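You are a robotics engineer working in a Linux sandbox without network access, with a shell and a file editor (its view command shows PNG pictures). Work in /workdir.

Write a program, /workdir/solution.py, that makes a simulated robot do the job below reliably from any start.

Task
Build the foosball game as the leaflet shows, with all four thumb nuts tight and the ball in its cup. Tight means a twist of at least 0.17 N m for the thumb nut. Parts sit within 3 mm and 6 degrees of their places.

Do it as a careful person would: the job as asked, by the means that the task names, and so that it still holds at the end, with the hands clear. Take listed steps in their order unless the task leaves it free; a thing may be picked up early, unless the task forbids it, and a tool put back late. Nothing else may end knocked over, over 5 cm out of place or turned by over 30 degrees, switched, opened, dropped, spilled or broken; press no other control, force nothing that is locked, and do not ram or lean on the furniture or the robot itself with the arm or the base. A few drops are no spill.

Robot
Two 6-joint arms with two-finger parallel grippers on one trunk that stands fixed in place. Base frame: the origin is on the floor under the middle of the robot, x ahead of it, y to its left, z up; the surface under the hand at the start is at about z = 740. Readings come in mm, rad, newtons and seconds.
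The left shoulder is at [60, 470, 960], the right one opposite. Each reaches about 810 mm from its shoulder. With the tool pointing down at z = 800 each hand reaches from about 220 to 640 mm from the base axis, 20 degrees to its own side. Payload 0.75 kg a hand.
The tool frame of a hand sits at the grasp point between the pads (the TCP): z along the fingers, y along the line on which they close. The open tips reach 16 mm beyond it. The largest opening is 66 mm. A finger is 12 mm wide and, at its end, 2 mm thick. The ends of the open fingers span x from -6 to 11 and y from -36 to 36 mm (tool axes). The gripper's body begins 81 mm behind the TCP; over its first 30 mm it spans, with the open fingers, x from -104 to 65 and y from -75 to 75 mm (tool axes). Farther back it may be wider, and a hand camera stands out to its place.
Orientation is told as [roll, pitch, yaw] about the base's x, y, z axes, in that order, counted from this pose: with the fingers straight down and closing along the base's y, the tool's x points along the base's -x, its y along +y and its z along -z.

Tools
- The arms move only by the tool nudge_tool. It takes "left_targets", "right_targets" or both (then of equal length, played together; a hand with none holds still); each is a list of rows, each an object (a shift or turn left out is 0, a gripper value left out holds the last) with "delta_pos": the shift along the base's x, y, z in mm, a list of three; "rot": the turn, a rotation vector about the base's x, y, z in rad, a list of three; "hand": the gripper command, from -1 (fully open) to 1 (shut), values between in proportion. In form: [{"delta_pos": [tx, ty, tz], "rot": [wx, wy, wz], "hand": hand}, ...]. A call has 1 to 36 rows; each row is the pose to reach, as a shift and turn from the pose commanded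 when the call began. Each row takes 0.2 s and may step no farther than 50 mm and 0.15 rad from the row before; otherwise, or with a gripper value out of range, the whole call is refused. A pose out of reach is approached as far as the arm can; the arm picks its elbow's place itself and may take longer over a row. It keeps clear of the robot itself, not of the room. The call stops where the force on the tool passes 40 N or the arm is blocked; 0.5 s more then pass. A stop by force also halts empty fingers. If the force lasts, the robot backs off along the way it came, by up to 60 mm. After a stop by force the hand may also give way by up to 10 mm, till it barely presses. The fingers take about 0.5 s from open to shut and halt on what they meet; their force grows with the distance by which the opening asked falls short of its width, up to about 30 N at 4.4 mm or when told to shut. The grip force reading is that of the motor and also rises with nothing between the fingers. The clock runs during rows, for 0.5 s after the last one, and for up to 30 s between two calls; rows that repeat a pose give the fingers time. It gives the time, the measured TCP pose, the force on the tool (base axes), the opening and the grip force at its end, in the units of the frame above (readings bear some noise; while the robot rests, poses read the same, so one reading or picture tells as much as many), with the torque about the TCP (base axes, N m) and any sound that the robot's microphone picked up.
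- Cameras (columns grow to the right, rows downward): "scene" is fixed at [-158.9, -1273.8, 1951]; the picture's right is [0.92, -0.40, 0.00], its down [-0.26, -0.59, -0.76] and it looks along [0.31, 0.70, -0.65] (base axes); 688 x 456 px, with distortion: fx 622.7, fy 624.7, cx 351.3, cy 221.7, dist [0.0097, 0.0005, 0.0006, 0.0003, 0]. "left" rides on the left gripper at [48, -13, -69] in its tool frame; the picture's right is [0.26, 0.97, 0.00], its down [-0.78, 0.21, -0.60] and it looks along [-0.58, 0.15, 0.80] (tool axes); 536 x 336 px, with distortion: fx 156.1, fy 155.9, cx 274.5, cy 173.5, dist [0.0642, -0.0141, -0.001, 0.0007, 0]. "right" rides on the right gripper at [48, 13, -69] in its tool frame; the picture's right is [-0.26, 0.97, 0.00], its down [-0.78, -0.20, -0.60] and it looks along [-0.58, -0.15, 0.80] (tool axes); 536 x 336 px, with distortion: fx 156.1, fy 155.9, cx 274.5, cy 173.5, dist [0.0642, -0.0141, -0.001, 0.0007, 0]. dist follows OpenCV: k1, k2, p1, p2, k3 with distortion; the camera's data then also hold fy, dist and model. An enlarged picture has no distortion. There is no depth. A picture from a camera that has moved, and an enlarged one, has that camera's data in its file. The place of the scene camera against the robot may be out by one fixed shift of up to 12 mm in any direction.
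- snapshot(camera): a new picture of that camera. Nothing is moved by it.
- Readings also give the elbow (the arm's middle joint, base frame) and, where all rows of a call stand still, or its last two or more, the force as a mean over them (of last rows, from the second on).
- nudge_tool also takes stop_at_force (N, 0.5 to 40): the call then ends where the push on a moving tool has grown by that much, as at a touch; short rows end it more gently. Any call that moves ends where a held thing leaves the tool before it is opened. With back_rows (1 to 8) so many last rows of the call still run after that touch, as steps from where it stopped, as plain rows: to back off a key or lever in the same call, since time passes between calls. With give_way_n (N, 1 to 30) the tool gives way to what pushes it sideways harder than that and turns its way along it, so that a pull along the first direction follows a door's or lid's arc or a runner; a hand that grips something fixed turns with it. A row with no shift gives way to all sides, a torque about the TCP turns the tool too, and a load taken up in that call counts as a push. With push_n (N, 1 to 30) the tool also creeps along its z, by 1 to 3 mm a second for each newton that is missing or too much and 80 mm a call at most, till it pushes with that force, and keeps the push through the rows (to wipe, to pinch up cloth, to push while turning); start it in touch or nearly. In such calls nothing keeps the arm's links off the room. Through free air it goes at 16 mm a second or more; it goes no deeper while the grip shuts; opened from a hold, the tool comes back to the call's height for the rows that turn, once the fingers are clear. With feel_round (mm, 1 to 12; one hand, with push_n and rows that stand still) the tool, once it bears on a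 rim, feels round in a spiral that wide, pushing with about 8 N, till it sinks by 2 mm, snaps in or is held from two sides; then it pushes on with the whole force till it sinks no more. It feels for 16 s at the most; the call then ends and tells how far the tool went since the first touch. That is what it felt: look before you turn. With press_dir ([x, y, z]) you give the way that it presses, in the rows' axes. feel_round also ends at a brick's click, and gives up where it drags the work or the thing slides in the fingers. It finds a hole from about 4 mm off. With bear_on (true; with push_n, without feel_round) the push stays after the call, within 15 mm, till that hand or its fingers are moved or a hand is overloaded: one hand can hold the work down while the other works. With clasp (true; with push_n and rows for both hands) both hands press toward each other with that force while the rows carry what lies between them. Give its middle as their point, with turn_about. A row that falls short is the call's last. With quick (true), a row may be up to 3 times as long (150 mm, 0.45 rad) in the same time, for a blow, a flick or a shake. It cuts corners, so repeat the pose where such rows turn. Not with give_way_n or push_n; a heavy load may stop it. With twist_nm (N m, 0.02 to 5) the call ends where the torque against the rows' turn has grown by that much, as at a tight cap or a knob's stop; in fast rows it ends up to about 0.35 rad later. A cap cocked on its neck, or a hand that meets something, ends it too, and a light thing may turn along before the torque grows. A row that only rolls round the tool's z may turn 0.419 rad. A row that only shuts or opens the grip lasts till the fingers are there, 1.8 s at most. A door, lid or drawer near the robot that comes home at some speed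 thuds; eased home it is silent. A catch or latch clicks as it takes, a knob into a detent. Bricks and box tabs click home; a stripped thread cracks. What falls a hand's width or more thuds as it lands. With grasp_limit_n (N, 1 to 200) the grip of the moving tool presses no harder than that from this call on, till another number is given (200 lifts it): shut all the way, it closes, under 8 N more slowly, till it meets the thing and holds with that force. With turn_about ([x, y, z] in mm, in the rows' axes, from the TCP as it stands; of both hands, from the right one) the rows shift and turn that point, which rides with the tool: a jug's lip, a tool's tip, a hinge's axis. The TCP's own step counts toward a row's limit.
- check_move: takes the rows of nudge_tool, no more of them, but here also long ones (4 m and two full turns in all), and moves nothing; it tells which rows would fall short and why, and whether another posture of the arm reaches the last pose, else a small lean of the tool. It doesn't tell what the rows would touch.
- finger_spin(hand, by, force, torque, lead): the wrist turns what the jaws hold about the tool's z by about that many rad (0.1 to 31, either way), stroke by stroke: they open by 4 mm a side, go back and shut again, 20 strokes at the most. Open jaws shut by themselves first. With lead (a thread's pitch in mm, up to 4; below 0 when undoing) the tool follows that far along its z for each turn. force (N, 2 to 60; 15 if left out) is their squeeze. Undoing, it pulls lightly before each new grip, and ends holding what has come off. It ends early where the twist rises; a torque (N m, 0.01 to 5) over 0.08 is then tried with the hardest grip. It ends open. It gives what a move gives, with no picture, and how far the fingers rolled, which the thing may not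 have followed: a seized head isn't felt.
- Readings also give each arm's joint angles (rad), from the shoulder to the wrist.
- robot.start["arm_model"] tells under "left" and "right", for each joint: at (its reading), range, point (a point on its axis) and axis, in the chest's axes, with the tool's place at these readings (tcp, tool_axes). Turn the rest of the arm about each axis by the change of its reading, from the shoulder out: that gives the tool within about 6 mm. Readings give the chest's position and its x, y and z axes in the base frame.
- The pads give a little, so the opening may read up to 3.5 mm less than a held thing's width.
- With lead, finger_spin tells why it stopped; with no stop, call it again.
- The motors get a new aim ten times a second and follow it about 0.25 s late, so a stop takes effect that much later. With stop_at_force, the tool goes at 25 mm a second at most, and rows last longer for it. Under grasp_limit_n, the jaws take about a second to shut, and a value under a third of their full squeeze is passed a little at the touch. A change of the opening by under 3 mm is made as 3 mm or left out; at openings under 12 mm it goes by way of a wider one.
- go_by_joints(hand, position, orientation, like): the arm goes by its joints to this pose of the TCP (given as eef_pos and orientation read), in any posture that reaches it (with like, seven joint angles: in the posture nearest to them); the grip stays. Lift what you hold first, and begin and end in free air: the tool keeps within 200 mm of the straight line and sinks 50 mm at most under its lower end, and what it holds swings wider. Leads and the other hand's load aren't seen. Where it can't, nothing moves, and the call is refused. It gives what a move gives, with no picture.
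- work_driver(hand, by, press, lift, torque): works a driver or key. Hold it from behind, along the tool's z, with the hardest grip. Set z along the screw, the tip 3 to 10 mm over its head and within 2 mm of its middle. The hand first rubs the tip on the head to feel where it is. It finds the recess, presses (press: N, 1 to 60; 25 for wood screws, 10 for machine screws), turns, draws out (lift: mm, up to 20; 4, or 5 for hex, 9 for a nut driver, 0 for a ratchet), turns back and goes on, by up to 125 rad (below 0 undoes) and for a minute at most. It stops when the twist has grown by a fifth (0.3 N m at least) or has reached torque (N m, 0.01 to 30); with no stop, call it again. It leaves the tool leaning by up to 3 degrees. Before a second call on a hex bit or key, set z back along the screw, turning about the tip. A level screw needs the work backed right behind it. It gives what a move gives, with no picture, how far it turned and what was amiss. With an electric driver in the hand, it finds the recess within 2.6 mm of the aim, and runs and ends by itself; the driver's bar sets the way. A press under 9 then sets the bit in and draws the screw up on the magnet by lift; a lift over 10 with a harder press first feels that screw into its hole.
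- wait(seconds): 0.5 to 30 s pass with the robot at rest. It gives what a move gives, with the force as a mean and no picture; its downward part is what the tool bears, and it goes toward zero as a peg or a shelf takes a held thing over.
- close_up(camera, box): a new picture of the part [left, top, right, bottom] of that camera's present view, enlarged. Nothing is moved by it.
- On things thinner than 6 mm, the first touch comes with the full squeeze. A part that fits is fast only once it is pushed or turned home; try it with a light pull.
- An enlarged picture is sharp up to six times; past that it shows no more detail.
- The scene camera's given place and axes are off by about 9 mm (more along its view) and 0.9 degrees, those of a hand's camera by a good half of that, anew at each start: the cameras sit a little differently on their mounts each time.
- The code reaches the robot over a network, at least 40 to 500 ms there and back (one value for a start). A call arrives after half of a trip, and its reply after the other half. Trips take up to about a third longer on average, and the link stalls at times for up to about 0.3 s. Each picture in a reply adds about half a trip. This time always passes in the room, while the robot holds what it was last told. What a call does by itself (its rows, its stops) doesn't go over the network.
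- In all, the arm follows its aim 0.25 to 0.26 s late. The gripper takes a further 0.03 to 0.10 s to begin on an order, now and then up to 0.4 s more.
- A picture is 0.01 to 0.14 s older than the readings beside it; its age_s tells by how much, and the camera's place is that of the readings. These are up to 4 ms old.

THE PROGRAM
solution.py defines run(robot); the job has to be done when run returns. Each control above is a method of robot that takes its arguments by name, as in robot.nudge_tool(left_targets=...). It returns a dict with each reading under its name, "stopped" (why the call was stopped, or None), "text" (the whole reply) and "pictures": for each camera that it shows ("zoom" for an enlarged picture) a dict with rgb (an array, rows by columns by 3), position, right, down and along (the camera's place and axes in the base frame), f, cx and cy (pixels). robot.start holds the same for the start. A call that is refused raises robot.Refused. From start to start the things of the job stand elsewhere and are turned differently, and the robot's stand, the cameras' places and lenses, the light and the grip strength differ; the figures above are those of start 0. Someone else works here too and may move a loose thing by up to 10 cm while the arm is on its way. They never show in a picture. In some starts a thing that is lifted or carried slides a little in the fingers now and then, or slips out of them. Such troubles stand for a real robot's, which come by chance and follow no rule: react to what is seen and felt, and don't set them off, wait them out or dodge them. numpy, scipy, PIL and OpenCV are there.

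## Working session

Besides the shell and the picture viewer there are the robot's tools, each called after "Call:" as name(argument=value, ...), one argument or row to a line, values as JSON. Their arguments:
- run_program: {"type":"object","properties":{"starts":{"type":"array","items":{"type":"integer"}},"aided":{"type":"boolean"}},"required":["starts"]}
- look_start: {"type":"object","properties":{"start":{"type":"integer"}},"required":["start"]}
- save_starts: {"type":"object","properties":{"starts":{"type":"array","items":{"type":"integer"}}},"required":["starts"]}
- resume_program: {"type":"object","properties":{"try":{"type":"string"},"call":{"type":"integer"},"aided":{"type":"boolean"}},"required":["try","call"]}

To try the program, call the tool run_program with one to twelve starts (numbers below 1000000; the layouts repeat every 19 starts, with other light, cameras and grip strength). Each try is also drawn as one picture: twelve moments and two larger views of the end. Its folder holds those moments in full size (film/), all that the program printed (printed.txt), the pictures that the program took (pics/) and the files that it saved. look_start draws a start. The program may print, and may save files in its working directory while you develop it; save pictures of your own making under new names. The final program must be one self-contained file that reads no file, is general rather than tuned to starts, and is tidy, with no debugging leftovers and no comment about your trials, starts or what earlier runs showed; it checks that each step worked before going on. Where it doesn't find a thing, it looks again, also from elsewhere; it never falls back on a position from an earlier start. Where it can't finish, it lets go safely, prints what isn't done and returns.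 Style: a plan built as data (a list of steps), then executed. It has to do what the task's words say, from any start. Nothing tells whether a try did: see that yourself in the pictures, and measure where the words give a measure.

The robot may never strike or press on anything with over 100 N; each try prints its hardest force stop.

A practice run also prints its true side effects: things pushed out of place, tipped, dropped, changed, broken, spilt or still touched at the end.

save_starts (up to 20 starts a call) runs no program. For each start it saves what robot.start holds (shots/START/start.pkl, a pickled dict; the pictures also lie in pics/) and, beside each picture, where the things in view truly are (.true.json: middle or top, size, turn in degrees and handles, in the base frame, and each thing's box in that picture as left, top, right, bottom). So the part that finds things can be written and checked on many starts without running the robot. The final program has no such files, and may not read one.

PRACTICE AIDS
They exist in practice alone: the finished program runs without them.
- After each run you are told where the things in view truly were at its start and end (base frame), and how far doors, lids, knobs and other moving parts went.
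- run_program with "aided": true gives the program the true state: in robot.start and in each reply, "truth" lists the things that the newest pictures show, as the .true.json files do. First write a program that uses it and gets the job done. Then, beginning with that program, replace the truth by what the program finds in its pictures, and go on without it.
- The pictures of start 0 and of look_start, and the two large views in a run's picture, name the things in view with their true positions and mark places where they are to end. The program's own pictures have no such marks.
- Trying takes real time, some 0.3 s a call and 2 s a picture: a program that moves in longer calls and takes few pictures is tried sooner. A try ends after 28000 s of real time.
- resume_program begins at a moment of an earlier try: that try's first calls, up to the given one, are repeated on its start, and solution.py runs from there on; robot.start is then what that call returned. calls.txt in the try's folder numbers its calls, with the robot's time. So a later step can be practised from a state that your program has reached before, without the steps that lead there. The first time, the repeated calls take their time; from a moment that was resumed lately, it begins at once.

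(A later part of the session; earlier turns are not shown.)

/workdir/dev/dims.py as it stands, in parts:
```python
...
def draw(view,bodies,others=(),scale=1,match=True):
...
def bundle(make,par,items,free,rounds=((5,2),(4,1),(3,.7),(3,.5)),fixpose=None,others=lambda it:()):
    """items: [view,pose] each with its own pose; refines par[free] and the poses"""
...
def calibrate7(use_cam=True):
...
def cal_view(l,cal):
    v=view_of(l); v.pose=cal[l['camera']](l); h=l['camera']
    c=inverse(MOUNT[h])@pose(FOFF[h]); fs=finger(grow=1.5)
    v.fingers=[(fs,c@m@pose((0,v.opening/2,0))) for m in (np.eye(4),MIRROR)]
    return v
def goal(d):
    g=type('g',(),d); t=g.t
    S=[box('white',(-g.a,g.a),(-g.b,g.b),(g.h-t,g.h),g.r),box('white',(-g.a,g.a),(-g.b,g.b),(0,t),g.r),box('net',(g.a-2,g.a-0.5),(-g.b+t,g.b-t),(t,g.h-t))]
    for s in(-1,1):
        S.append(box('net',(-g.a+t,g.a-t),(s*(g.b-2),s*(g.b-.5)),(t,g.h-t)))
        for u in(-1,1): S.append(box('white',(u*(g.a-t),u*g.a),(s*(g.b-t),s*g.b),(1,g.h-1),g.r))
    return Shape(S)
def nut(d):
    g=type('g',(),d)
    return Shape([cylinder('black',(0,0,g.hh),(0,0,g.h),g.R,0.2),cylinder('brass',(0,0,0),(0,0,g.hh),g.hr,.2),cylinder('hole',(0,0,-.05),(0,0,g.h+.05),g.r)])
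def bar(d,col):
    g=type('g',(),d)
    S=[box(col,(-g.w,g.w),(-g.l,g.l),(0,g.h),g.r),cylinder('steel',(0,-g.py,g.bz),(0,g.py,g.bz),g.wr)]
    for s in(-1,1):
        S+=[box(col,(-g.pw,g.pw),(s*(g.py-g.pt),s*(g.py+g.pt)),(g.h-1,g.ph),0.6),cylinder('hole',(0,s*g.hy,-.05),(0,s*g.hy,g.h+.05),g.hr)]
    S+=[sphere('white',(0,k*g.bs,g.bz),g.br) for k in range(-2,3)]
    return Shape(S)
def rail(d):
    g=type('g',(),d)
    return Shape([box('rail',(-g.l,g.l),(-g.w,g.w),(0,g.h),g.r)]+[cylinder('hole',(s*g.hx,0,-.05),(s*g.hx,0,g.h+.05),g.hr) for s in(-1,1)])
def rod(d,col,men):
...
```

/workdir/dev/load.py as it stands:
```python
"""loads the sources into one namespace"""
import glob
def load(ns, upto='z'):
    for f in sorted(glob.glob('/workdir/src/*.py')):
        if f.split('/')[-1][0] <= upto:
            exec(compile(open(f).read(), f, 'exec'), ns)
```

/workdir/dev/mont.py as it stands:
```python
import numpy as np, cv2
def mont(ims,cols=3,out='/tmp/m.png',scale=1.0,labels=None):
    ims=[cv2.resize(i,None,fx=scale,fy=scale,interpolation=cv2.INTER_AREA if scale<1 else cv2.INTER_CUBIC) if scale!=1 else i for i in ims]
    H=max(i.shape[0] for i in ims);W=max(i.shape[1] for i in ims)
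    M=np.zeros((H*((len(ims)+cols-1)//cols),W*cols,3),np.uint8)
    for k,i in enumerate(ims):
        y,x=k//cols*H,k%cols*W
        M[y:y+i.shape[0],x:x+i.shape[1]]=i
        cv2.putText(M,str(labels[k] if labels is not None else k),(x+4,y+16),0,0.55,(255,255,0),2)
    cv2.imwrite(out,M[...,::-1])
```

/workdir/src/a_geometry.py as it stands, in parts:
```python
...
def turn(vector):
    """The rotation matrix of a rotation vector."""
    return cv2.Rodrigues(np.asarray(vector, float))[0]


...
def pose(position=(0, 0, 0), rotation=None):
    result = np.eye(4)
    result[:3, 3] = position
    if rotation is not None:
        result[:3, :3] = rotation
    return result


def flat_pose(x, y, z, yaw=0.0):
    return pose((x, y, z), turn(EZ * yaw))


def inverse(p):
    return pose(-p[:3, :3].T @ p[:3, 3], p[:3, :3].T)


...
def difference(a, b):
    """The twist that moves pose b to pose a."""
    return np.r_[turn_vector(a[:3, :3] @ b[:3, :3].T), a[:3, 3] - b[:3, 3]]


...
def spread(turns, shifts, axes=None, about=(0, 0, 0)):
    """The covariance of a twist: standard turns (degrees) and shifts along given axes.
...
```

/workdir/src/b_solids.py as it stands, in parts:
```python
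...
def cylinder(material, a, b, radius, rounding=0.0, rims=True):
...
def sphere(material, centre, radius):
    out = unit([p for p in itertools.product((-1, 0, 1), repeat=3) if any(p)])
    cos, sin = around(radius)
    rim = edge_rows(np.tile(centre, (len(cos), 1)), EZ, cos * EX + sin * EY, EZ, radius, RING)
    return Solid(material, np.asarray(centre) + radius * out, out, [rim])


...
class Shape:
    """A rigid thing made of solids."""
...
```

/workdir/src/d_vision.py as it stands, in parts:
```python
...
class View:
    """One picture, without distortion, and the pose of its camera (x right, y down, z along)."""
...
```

View /tmp/m.png

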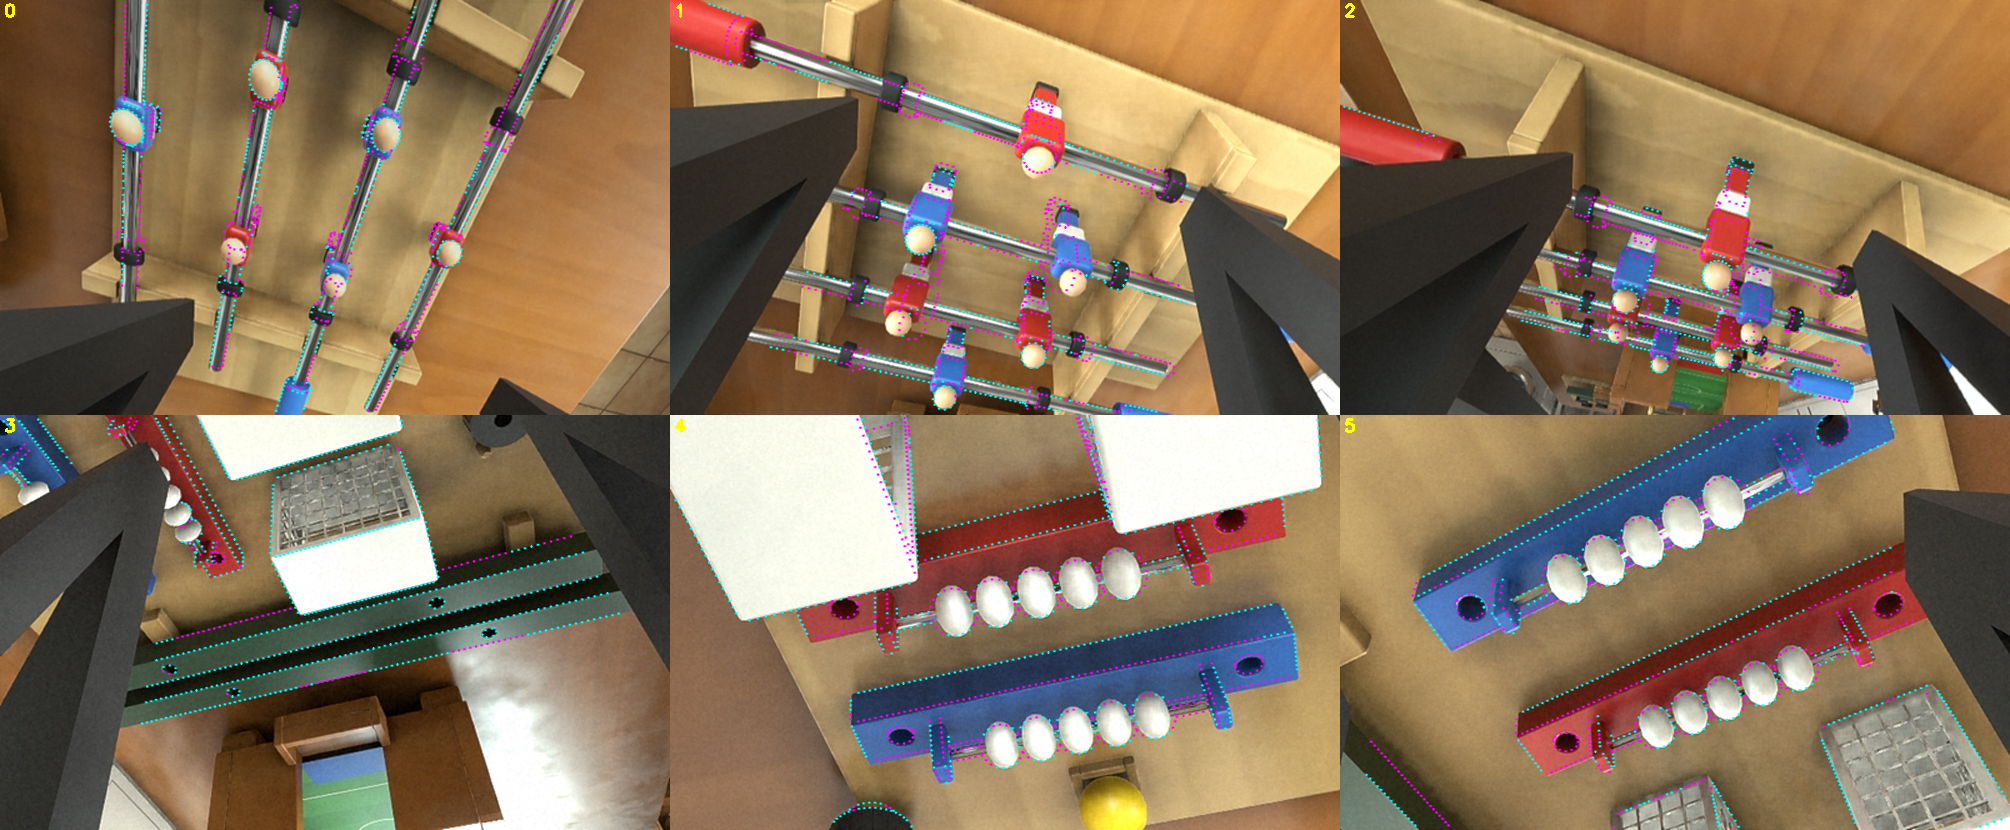

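```bash
cd /workdir; python3 - <<'EOF'
s=open('dev/dims.py').read()
s=s.replace("S+=[sphere('white',(0,k*g.bs,g.bz),g.br) for k in range(-2,3)]","S+=[cylinder('white',(0,k*g.bs-g.bl,g.bz),(0,k*g.bs+g.bl,g.bz),g.br,3.8) for k in range(-2,3)]")
s+='''
def rack(d):
    g=type('g',(),d)
    S=[box('board',(-g.a,g.a),(-g.b,g.b),(0,8),1)]
    for s in(-1,1):
        S.append(box('board',(s*(g.x-g.t),s*(g.x+g.t)),(-g.l,g.l),(7,g.h),1))
    return Shape(S)
def tray(d):
    g=type('g',(),d)
    return Shape([box('board',(-g.a,g.a),(-g.b,g.b),(0,8),1)]+[box('board',(s*(g.x-g.t),s*(g.x+g.t)),(g.y0,g.y1),(7,16),.7) for s in(-1,1)])
'''
open('dev/dims.py','w').write(s)
EOF
cat > /tmp/b.py <<'EOF'
import sys,time; sys.path.insert(0,'/workdir/dev')
from dims import *
np.set_printoptions(precision=2,suppress=True,linewidth=200)
cal=calibrate7(True)
L=pickle.load(open('runs/005_start7/log.pkl','rb'))
L1=pickle.load(open('runs/006_start1/log.pkl','rb'))
V={i:cal_view(L[i],cal) for i in list(range(4,10))+list(range(46,56))+[58,60]}
G,N,B,R,RD=pickle.load(open('/tmp/pars.pkl','rb')); B.update(bl=4,br=5.4); RD.update(kb=54,fb=54,my=31,r=4)
def poses(): return [('goal',goal(G),flat_pose(378,-342,748,-90*DEG)),('goal',goal(G),flat_pose(378,-408,748,-90*DEG)),('nut',nut(N),flat_pose(312,-365,748)),('nut',nut(N),flat_pose(272,-345,748)),('nut',nut(N),flat_pose(533,-441,748)),
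 ('rb',bar(B,'red'),flat_pose(442,-375,748)),('bb',bar(B,'blue'),flat_pose(488,-375,748)),('rail',rail(R),flat_pose(400,-245,756)),('rail',rail(R),flat_pose(422,-277,756))]
def rods(P): return [(n,rod(RD,c,m),flat_pose(x,y,800,a*DEG)@pose((0,25,0),turn(EY*t*DEG))) for (n,c,m,t),(x,y,a) in zip((('rk','red',1,-9),('bf','blue',2,0),('rf','red',2,0),('bk','blue',1,-9)),P)]
P7=[(367,399,-93),(410,343,87),(361,294,-93),(407,238,87)]
P1=[(447,439,-92),(492,384,88),(444,334,-92),(489,279,88)]
def collect():
    items={}
    for i,v in list(V.items())+[(-i,View(L1[i]['pic'])) for i in(8,9,10,11,12)]+[(1,View(L[2]['pic']))]:
        B_=poses() if i>40 else rods(P7 if i>0 else P1)
        if i<=1:
            allr=Shape.__new__(Shape); k=1
            f=fit([v],B_[k][1],B_[k][2],spread(0.5,(12,12,3))); D=f.pose@inverse(B_[k][2])
            if i in(-8,1): print(i,f.share,f.count,difference(f.pose,B_[k][2])); D0=D
            else: D=D0
            v.pose=inverse(D)@v.pose
        for k,(n,s,p) in enumerate(B_):
            oth=[b[1:] for j,b in enumerate(B_) if j!=k]
            f=fit([v],s,p,spread(1,(3,3,1.5))+spread((0,7*(i<40),0),0,p),oth)
            if f.count>40 and f.share>0.35: items.setdefault(n,[]).append([v,f.pose,oth])
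    return items
I=collect(); oth=lambda it:it[2]
fx=np.diag([3e3]*3+[.1,.1,.3])
bundle(goal,G,I['goal'],['a','b','h','t'],others=oth,fixpose=fx*10)
bundle(nut,N,I['nut'],['h','hh','hr','r'],others=oth,fixpose=fx)
bundle(lambda d:bar(d,'blue'),B,I['bb'],[k for k in B if k not in('l','r')],others=oth,fixpose=fx)
bundle(rail,R,I['rail'],['w','h','hx','hr'],others=oth,fixpose=fx*10)
for n,c,m in (('bf','blue',2),('rk','red',1),('rf','red',2),('rk','red',1)):
    bundle(lambda d:rod(d,c,m),RD,I[n],[k for k in RD if k not in('h0','hz','fb' if m==1 else 'kb')+(('my',) if m==1 else ())],others=oth,fixpose=fx)
pickle.dump((G,N,B,R,RD),open('/tmp/pars2.pkl','wb'))
I=collect()
ims=[]
def show(v):
    sh={'rk':rod(RD,'red',1),'bf':rod(RD,'blue',2),'rf':rod(RD,'red',2),'bk':rod(RD,'blue',1)}
    return draw(v,[(sh[n],it[1]) for n in sh for it in I[n] if it[0] is v],scale=1.3)
mont([show(I['rk'][k][0]) for k in(2,-4)],2)
EOF
time python3 /tmp/b.py
```

```text
left True [0.09 0.06 0.06 0.28 0.16 0.36] [ 0.9 -0.4 -0.4  0.2 -1.3  0.1 -0.3  0.4 -0.1  1.9  0.7 -1.9  0.1  0.  -1.6 -4.   0.7  8.1]
right True [0.11 0.16 0.08 0.79 0.49 0.6 ] [ 0.2  0.3  0.5  1.5 -0.5 -0.4 -0.2  0.2 -0.3 -0.1  1.1  0.6 -0.6  0.2  2.  -4.4 -2.8  4.6]
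-8 0.4005883243200605 329.0 [ -0.     0.     0.03 -10.09   4.84   5.19]
1 0.24161710992582328 284.65 [-0.    0.01  0.   16.7   7.16 -2.99]
{'a': '16.13(0.02)', 'b': '26.85(0.03)', 'h': '49.57(0.09)', 't': '2.97(0.06)'}
{'h': '16.17(0.53)', 'hh': '4.62(0.56)', 'hr': '7.90(0.76)', 'r': '3.15(0.05)'}
{'w': '8.21(0.04)', 'h': '10.83(0.10)', 'py': '32.77(0.07)', 'bz': '19.47(0.16)', 'wr': '1.24(0.05)', 'pw': '2.63(0.11)', 'pt': '2.02(0.06)', 'ph': '25.04(0.23)', 'hy': '42.86(0.12)', 'hr': '2.95(0.08)', 'bs': '8.94(0.03)', 'br': '4.98(0.18)', 'bl': '3.87(0.05)'}
{'w': '9.01(0.06)', 'h': '11.89(0.29)', 'hx': '69.66(0.26)', 'hr': '3.03(0.15)'}
{'h1': '-107.83(0.32)', 'end': '110.91(0.42)', 'r': '2.88(0.03)', 'hr': '8.57(0.08)', 'fb': '57.45(0.17)', 'bw': '3.01(0.09)', 'br': '6.35(0.11)', 'my': '34.05(0.10)', 'tx': '5.54(0.09)', 'ty': '8.84(0.09)', 't0': '-14.12(0.26)', 't1': '7.63(0.26)', 'sx': '5.04(0.20)', 'sy': '7.05(0.16)', 's0': '-24.02(0.42)', 'lx': '3.47(0.21)', 'ly': '4.73(0.17)', 'l0': '-37.72(0.36)', 'fx': '3.37(0.19)', 'fo': '-0.04(0.18)', 'fy': '5.04(0.17)', 'f0': '-41.08(0.55)', 'hd': '5.95(0.06)'}
{'h1': '-107.89(0.15)', 'end': '111.17(0.40)', 'r': '2.98(0.02)', 'hr': '8.31(0.04)', 'kb': '56.85(0.17)', 'bw': '3.13(0.09)', 'br': '6.21(0.07)', 'tx': '5.26(0.12)', 'ty': '8.72(0.09)', 't0': '-15.00(0.23)', 't1': '7.56(0.20)', 'sx': '4.70(0.23)', 'sy': '7.08(0.16)', 's0': '-25.71(0.33)', 'lx': '3.89(0.31)', 'ly': '4.56(0.24)', 'l0': '-38.37(0.47)', 'fx': '2.92(0.43)', 'fo': '-0.74(0.46)', 'fy': '5.42(0.27)', 'f0': '-43.43(0.61)', 'hd': '5.58(0.15)'}
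{'h1': '-107.89(1.41)', 'end': '111.81(0.75)', 'r': '2.89(0.04)', 'hr': '8.31(1.41)', 'fb': '56.42(0.28)', 'bw': '3.08(0.11)', 'br': '6.31(0.11)', 'my': '33.60(0.17)', 'tx': '5.52(0.08)', 'ty': '8.49(0.12)', 't0': '-13.18(0.33)', 't1': '6.93(0.27)', 'sx': '4.83(0.23)', 'sy': '6.67(0.34)', 's0': '-23.42(0.51)', 'lx': '3.81(0.29)', 'ly': '5.11(0.33)', 'l0': '-34.87(0.78)', 'fx': '1.26(0.33)', 'fo': '-1.48(0.43)', 'fy': '8.76(0.56)', 'f0': '-43.83(0.86)', 'hd': '5.89(0.06)'}
{'h1': '-107.92(0.14)', 'end': '113.44(0.40)', 'r': '3.00(0.02)', 'hr': '8.31(0.04)', 'kb': '58.59(0.13)', 'bw': '3.41(0.07)', 'br': '6.26(0.06)', 'tx': '5.48(0.09)', 'ty': '8.69(0.08)', 't0': '-14.38(0.20)', 't1': '7.53(0.14)', 'sx': '4.70(0.23)', 'sy': '7.10(0.17)', 's0': '-24.79(0.33)', 'lx': '3.62(0.27)', 'ly': '4.69(0.20)', 'l0': '-38.06(0.38)', 'fx': '1.92(0.48)', 'fo': '-1.51(0.58)', 'fy': '5.48(0.23)', 'f0': '-42.82(0.63)', 'hd': '5.92(0.07)'}
-8 0.610901701515105 313.54999999999995 [ 0.01  0.01  0.03 -6.11  2.63  3.24]
1 0.39772093197276315 282.65 [ 0.01  0.01  0.01 18.08  6.59  0.98]
real	0m24.699s
user	0m29.473s
sys	0m0.256s
```

View /tmp/m.png

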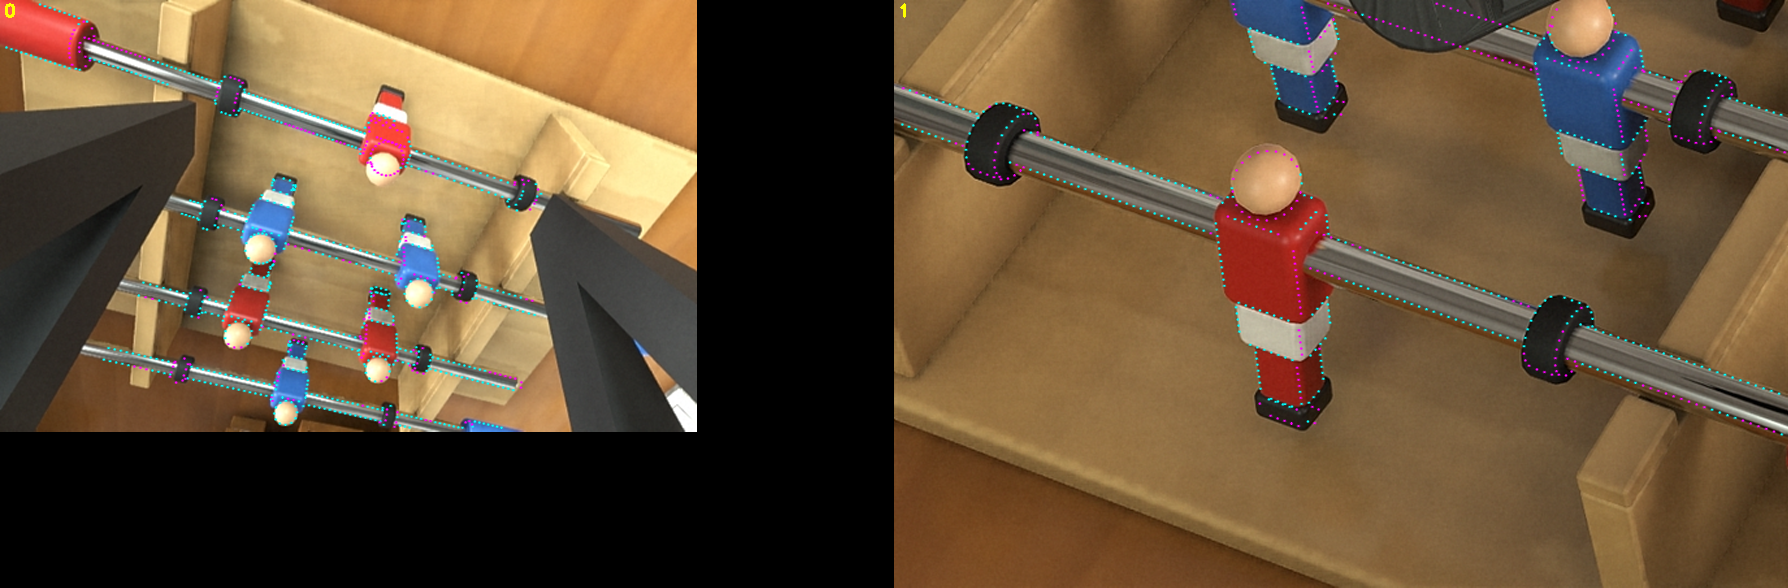

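```bash
cd /workdir; ls; ls src dev runs; wc -l src/* dev/*.py
```

```text
dev
pics
runs
shots
solution.py
src
start0
dev:
__pycache__
dims.py
ex.py
load.py
mont.py

runs:
002_start1
003_start1
005_start7
006_start1

src:
a_geometry.py
b_solids.py
d_vision.py
e_kinematics.py
  107 src/a_geometry.py
  156 src/b_solids.py
  224 src/d_vision.py
   60 src/e_kinematics.py
  173 dev/dims.py
   44 dev/ex.py
    6 dev/load.py
   10 dev/mont.py
  780 total
```

```bash
cd /workdir; cat src/a_geometry.py src/b_solids.py
```

```text
"""Builds the table-top foosball game of the leaflet.

Every part is known as a small 3D model. The hand cameras fit these models to
the edges in their pictures, which tells where things lie and where the hands
truly are. The job is a list of steps (PLAN); each is planned from what is seen,
carried out and checked. Lengths are in mm, poses are 4 x 4 matrices.
"""
import itertools
import math

import cv2
import numpy as np
from scipy.ndimage import maximum_filter1d
from scipy.optimize import least_squares
from scipy.spatial import ConvexHull
from scipy.spatial.transform import Rotation

# ---------------------------------------------------------------- poses

EX, EY, EZ = np.eye(3)
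DOWN = np.diag([-1.0, 1.0, -1.0])
DEG = math.pi / 180


def unit(v):
    v = np.asarray(v, float)
    return v / np.maximum(np.linalg.norm(v, axis=-1, keepdims=True), 1e-12)


def norm(v):
    return float(np.linalg.norm(v))


def wrap(angle):
    return (angle + math.pi) % (2 * math.pi) - math.pi


def turn(vector):
    """The rotation matrix of a rotation vector."""
    return cv2.Rodrigues(np.asarray(vector, float))[0]


def turn_vector(matrix):
    return Rotation.from_matrix(matrix[:3, :3]).as_rotvec()


def swing(a, b):
    """The shortest rotation that takes direction a to direction b."""
    axis = np.cross(a, b)
    if norm(axis) < 1e-9 and np.dot(a, b) < 0:
        return turn(math.pi * unit(np.cross(a, [0.3, 0.5, 0.8])))
    return turn(unit(axis) * math.atan2(norm(axis), np.dot(a, b)))


def pose(position=(0, 0, 0), rotation=None):
    result = np.eye(4)
    result[:3, 3] = position
    if rotation is not None:
        result[:3, :3] = rotation
    return result


def flat_pose(x, y, z, yaw=0.0):
    return pose((x, y, z), turn(EZ * yaw))


def inverse(p):
    return pose(-p[:3, :3].T @ p[:3, 3], p[:3, :3].T)


def apply(p, points):
    return np.asarray(points, float) @ p[:3, :3].T + p[:3, 3]


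def shifted(p, shift):
    return pose(p[:3, 3] + shift, p[:3, :3])


def moved(p, twist):
    """The pose turned about its own origin by twist[:3] and shifted by twist[3:]."""
    return pose(p[:3, 3] + twist[3:], turn(twist[:3]) @ p[:3, :3])


def difference(a, b):
    """The twist that moves pose b to pose a."""
    return np.r_[turn_vector(a[:3, :3] @ b[:3, :3].T), a[:3, 3] - b[:3, 3]]


def between(a, b, share):
    return moved(a, difference(b, a) * share)


def yaw_of(p):
    return math.atan2(p[1, 0] - p[0, 1], p[0, 0] + p[1, 1])


def spread(turns, shifts, axes=None, about=(0, 0, 0)):
    """The covariance of a twist: standard turns (degrees) and shifts along given axes.

    The turns are about the point that lies at the offset `about` from the pose's origin.
    """
    axes = np.eye(3) if axes is None else axes[:3, :3]
    w = (axes * np.broadcast_to(turns, 3) * DEG).T
    v = (axes * np.broadcast_to(shifts, 3)).T
    modes = np.block([[w, np.cross(about, w)], [np.zeros((3, 3)), v]])
    return modes.T @ modes


# ---------------------------------------------------------------- solids

COLOURS = {
    "table": (145, 92, 54), "wood": (165, 104, 54), "board": (160, 125, 72), "pitch": (42, 112, 50),
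    "red": (185, 34, 34), "blue": (52, 96, 190), "white": (225, 226, 220), "black": (42, 42, 43),
    "rail": (42, 62, 46), "steel": (150, 148, 145), "brass": (150, 108, 30), "yellow": (225, 190, 36),
    "skin": (225, 180, 140), "hole": (16, 15, 14), "finger": (54, 54, 55), "net": (165, 155, 140)}
MATERIAL = {name: index for index, name in enumerate(COLOURS)}
FACES = 26
SAMPLE_STEP = 1.5
CORNER, SIDE, RING, LINE = range(4)


class Solid:
    """A convex piece: its planes, and samples of the edges that a picture may show of it.

    An edge sample is a row: point, tangent, two normals, radius of the rounding, kind, number.
    """

    def __init__(self, material, corners, normals, edges):
        self.material = MATERIAL[material]
        self.corners = np.asarray(corners, float)
        normals = np.resize(normals, (FACES, 3))
        self.planes = np.c_[normals, (self.corners @ normals.T).max(0)]
        self.centre = (self.corners.min(0) + self.corners.max(0)) / 2
        self.radius = np.linalg.norm(self.corners - self.centre, axis=1).max()
        self.edges = np.vstack(edges)


def edge_rows(points, tangent, first, second, radius, kind):
    count = len(points)
    vectors = [np.broadcast_to(v, (count, 3)) for v in (tangent, first, second)]
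    return np.column_stack([points, *vectors, np.full(count, radius), np.full(count, kind),
                            np.arange(count) - count // 2])


def straight_edge(a, b, first, second, radius, kind):
    a, b = np.asarray(a, float), np.asarray(b, float)
    length = norm(b - a)
    count = int((length - 2 * radius * (kind == CORNER)) / SAMPLE_STEP)
    along = (np.arange(max(count, 0)) - (count - 1) / 2) * SAMPLE_STEP
    return edge_rows((a + b) / 2 + along[:, None] * unit(b - a), unit(b - a), first, second, radius, kind)


def around(radius):
    angles = np.linspace(0, 2 * math.pi, max(12, 4 * int(math.pi * radius / SAMPLE_STEP / 2)), endpoint=False)
    return np.cos(angles)[:, None], np.sin(angles)[:, None]


def hull(material, corners, rounding=0.0):
    corners = np.asarray(corners, float)
    shell = ConvexHull(corners)
    normals = shell.equations[:, :3]
    edges = []
    for face, neighbours in enumerate(shell.neighbors):
        for other in neighbours:
            if other > face and normals[face] @ normals[other] < 0.999:
                a, b = corners[np.intersect1d(shell.simplices[face], shell.simplices[other])]
                edges.append(straight_edge(a, b, normals[face], normals[other], rounding, CORNER))
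    return Solid(material, corners, np.unique(normals.round(6), axis=0), edges)


def box(material, xs, ys, zs, rounding=0.0):
    return hull(material, list(itertools.product(xs, ys, zs)), rounding)


def cylinder(material, a, b, radius, rounding=0.0, rims=True):
    a, b = np.asarray(a, float), np.asarray(b, float)
    axis = unit(b - a)
    u, v = swing(EZ, axis).T[:2]
    angles = np.linspace(0, 2 * math.pi, FACES - 2, endpoint=False)[:, None]
    ring = np.cos(angles) * u + np.sin(angles) * v
    edges = [straight_edge(a + rounding * axis, b - rounding * axis, side * axis, axis, radius, SIDE)
             for side in (-1, 1)]
    cos, sin = around(radius)
    out = cos * u + sin * v
    for end, normal in ((a, -axis), (b, axis)) if rims else ():
        edges.append(edge_rows(end + radius * out, np.cross(axis, out), out, normal, rounding, CORNER))
    return Solid(material, np.vstack([a + radius * ring, b + radius * ring]), np.vstack([ring, axis, -axis]), edges)


def sphere(material, centre, radius):
    out = unit([p for p in itertools.product((-1, 0, 1), repeat=3) if any(p)])
    cos, sin = around(radius)
    rim = edge_rows(np.tile(centre, (len(cos), 1)), EZ, cos * EX + sin * EY, EZ, radius, RING)
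    return Solid(material, np.asarray(centre) + radius * out, out, [rim])


def painted_line(points, width):
    return np.vstack([straight_edge(a, b, EZ, EZ, width, LINE) for a, b in zip(points, points[1:])])


def painted_circle(centre, radius, width):
    cos, sin = around(radius)
    return edge_rows(centre + radius * (cos * EX + sin * EY), cos * EY - sin * EX, EZ, EZ, width, LINE)


class Shape:
    """A rigid thing made of solids."""

    def __init__(self, solids, lines=()):
        self.planes = np.array([s.planes for s in solids])
        self.centres = np.array([s.centre for s in solids])
        self.radii = np.array([s.radius for s in solids])
        self.materials = np.array([s.material for s in solids])
        self.corners = np.vstack([s.corners for s in solids])
        self.edges = np.vstack([s.edges for s in solids] + list(lines))
        self.low, self.high = self.corners.min(0), self.corners.max(0)
        self.reach = np.linalg.norm(self.corners, axis=1).max()

    def cast(self, origin, rays):
        """For unit rays from an origin: the distance, material and normal of the first hit."""
        offsets = self.centres - origin
        along = rays @ offsets.T
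        ray, solid = np.nonzero((offsets ** 2).sum(1) - along ** 2 < self.radii ** 2)
        room = (self.planes[..., 3] - self.planes[..., :3] @ origin)[solid]
        slope = np.einsum("nfk,nk->nf", self.planes[solid, :, :3], rays[ray])
        meet = room / np.where(np.abs(slope) < 1e-9, 1e-9, slope)
        entries = np.where(slope <= -1e-9, meet, -np.inf)
        face, enter = entries.argmax(1), entries.max(1)
        hit = np.nonzero((enter < np.where(slope > -1e-9, meet, np.inf).min(1)) & (enter > 0))[0]
        hit = hit[np.argsort(-enter[hit])]
        distance, material, normal = np.full(len(rays), np.inf), np.zeros(len(rays), int), np.zeros((len(rays), 3))
        distance[ray[hit]] = enter[hit]
        material[ray[hit]] = self.materials[solid[hit]]
        normal[ray[hit]] = self.planes[solid[hit], face[hit], :3]
        return distance, material, normal

    def clearance(self, points, limit):
        """How far each point lies outside the shape, up to a limit."""
        result = np.full(len(points), float(limit))
        near = np.nonzero(((points > self.low - limit) & (points < self.high + limit)).all(1))[0]
        squares = ((points[near, None] - self.centres) ** 2).sum(2)
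        point, solid = np.nonzero(squares < (self.radii + limit) ** 2)
        planes = self.planes[solid]
        outside = np.einsum("nfk,nk->nf", planes[..., :3], points[near[point]]) - planes[..., 3]
        np.minimum.at(result, near[point], outside.max(1))
        return result


def cast(bodies, origin, rays):
    """First hits of rays among (shape, pose) pairs; what misses them all counts as table."""
    distance, material = np.full(len(rays), np.inf), np.full(len(rays), MATERIAL["table"])
    normal, owner = np.tile(EZ, (len(rays), 1)), np.full(len(rays), -1)
    for index, (shape, place) in enumerate(bodies):
        offset = place[:3, 3] - origin
        near = np.nonzero(offset @ offset - (rays @ offset) ** 2 < shape.reach ** 2)[0]
        if len(near):
            d, m, n = shape.cast(-offset @ place[:3, :3], rays[near] @ place[:3, :3])
            closer = d < distance[near]
            near = near[closer]
            distance[near], material[near], owner[near] = d[closer], m[closer], index
            normal[near] = n[closer] @ place[:3, :3].T
    return distance, material, normal, owner
```

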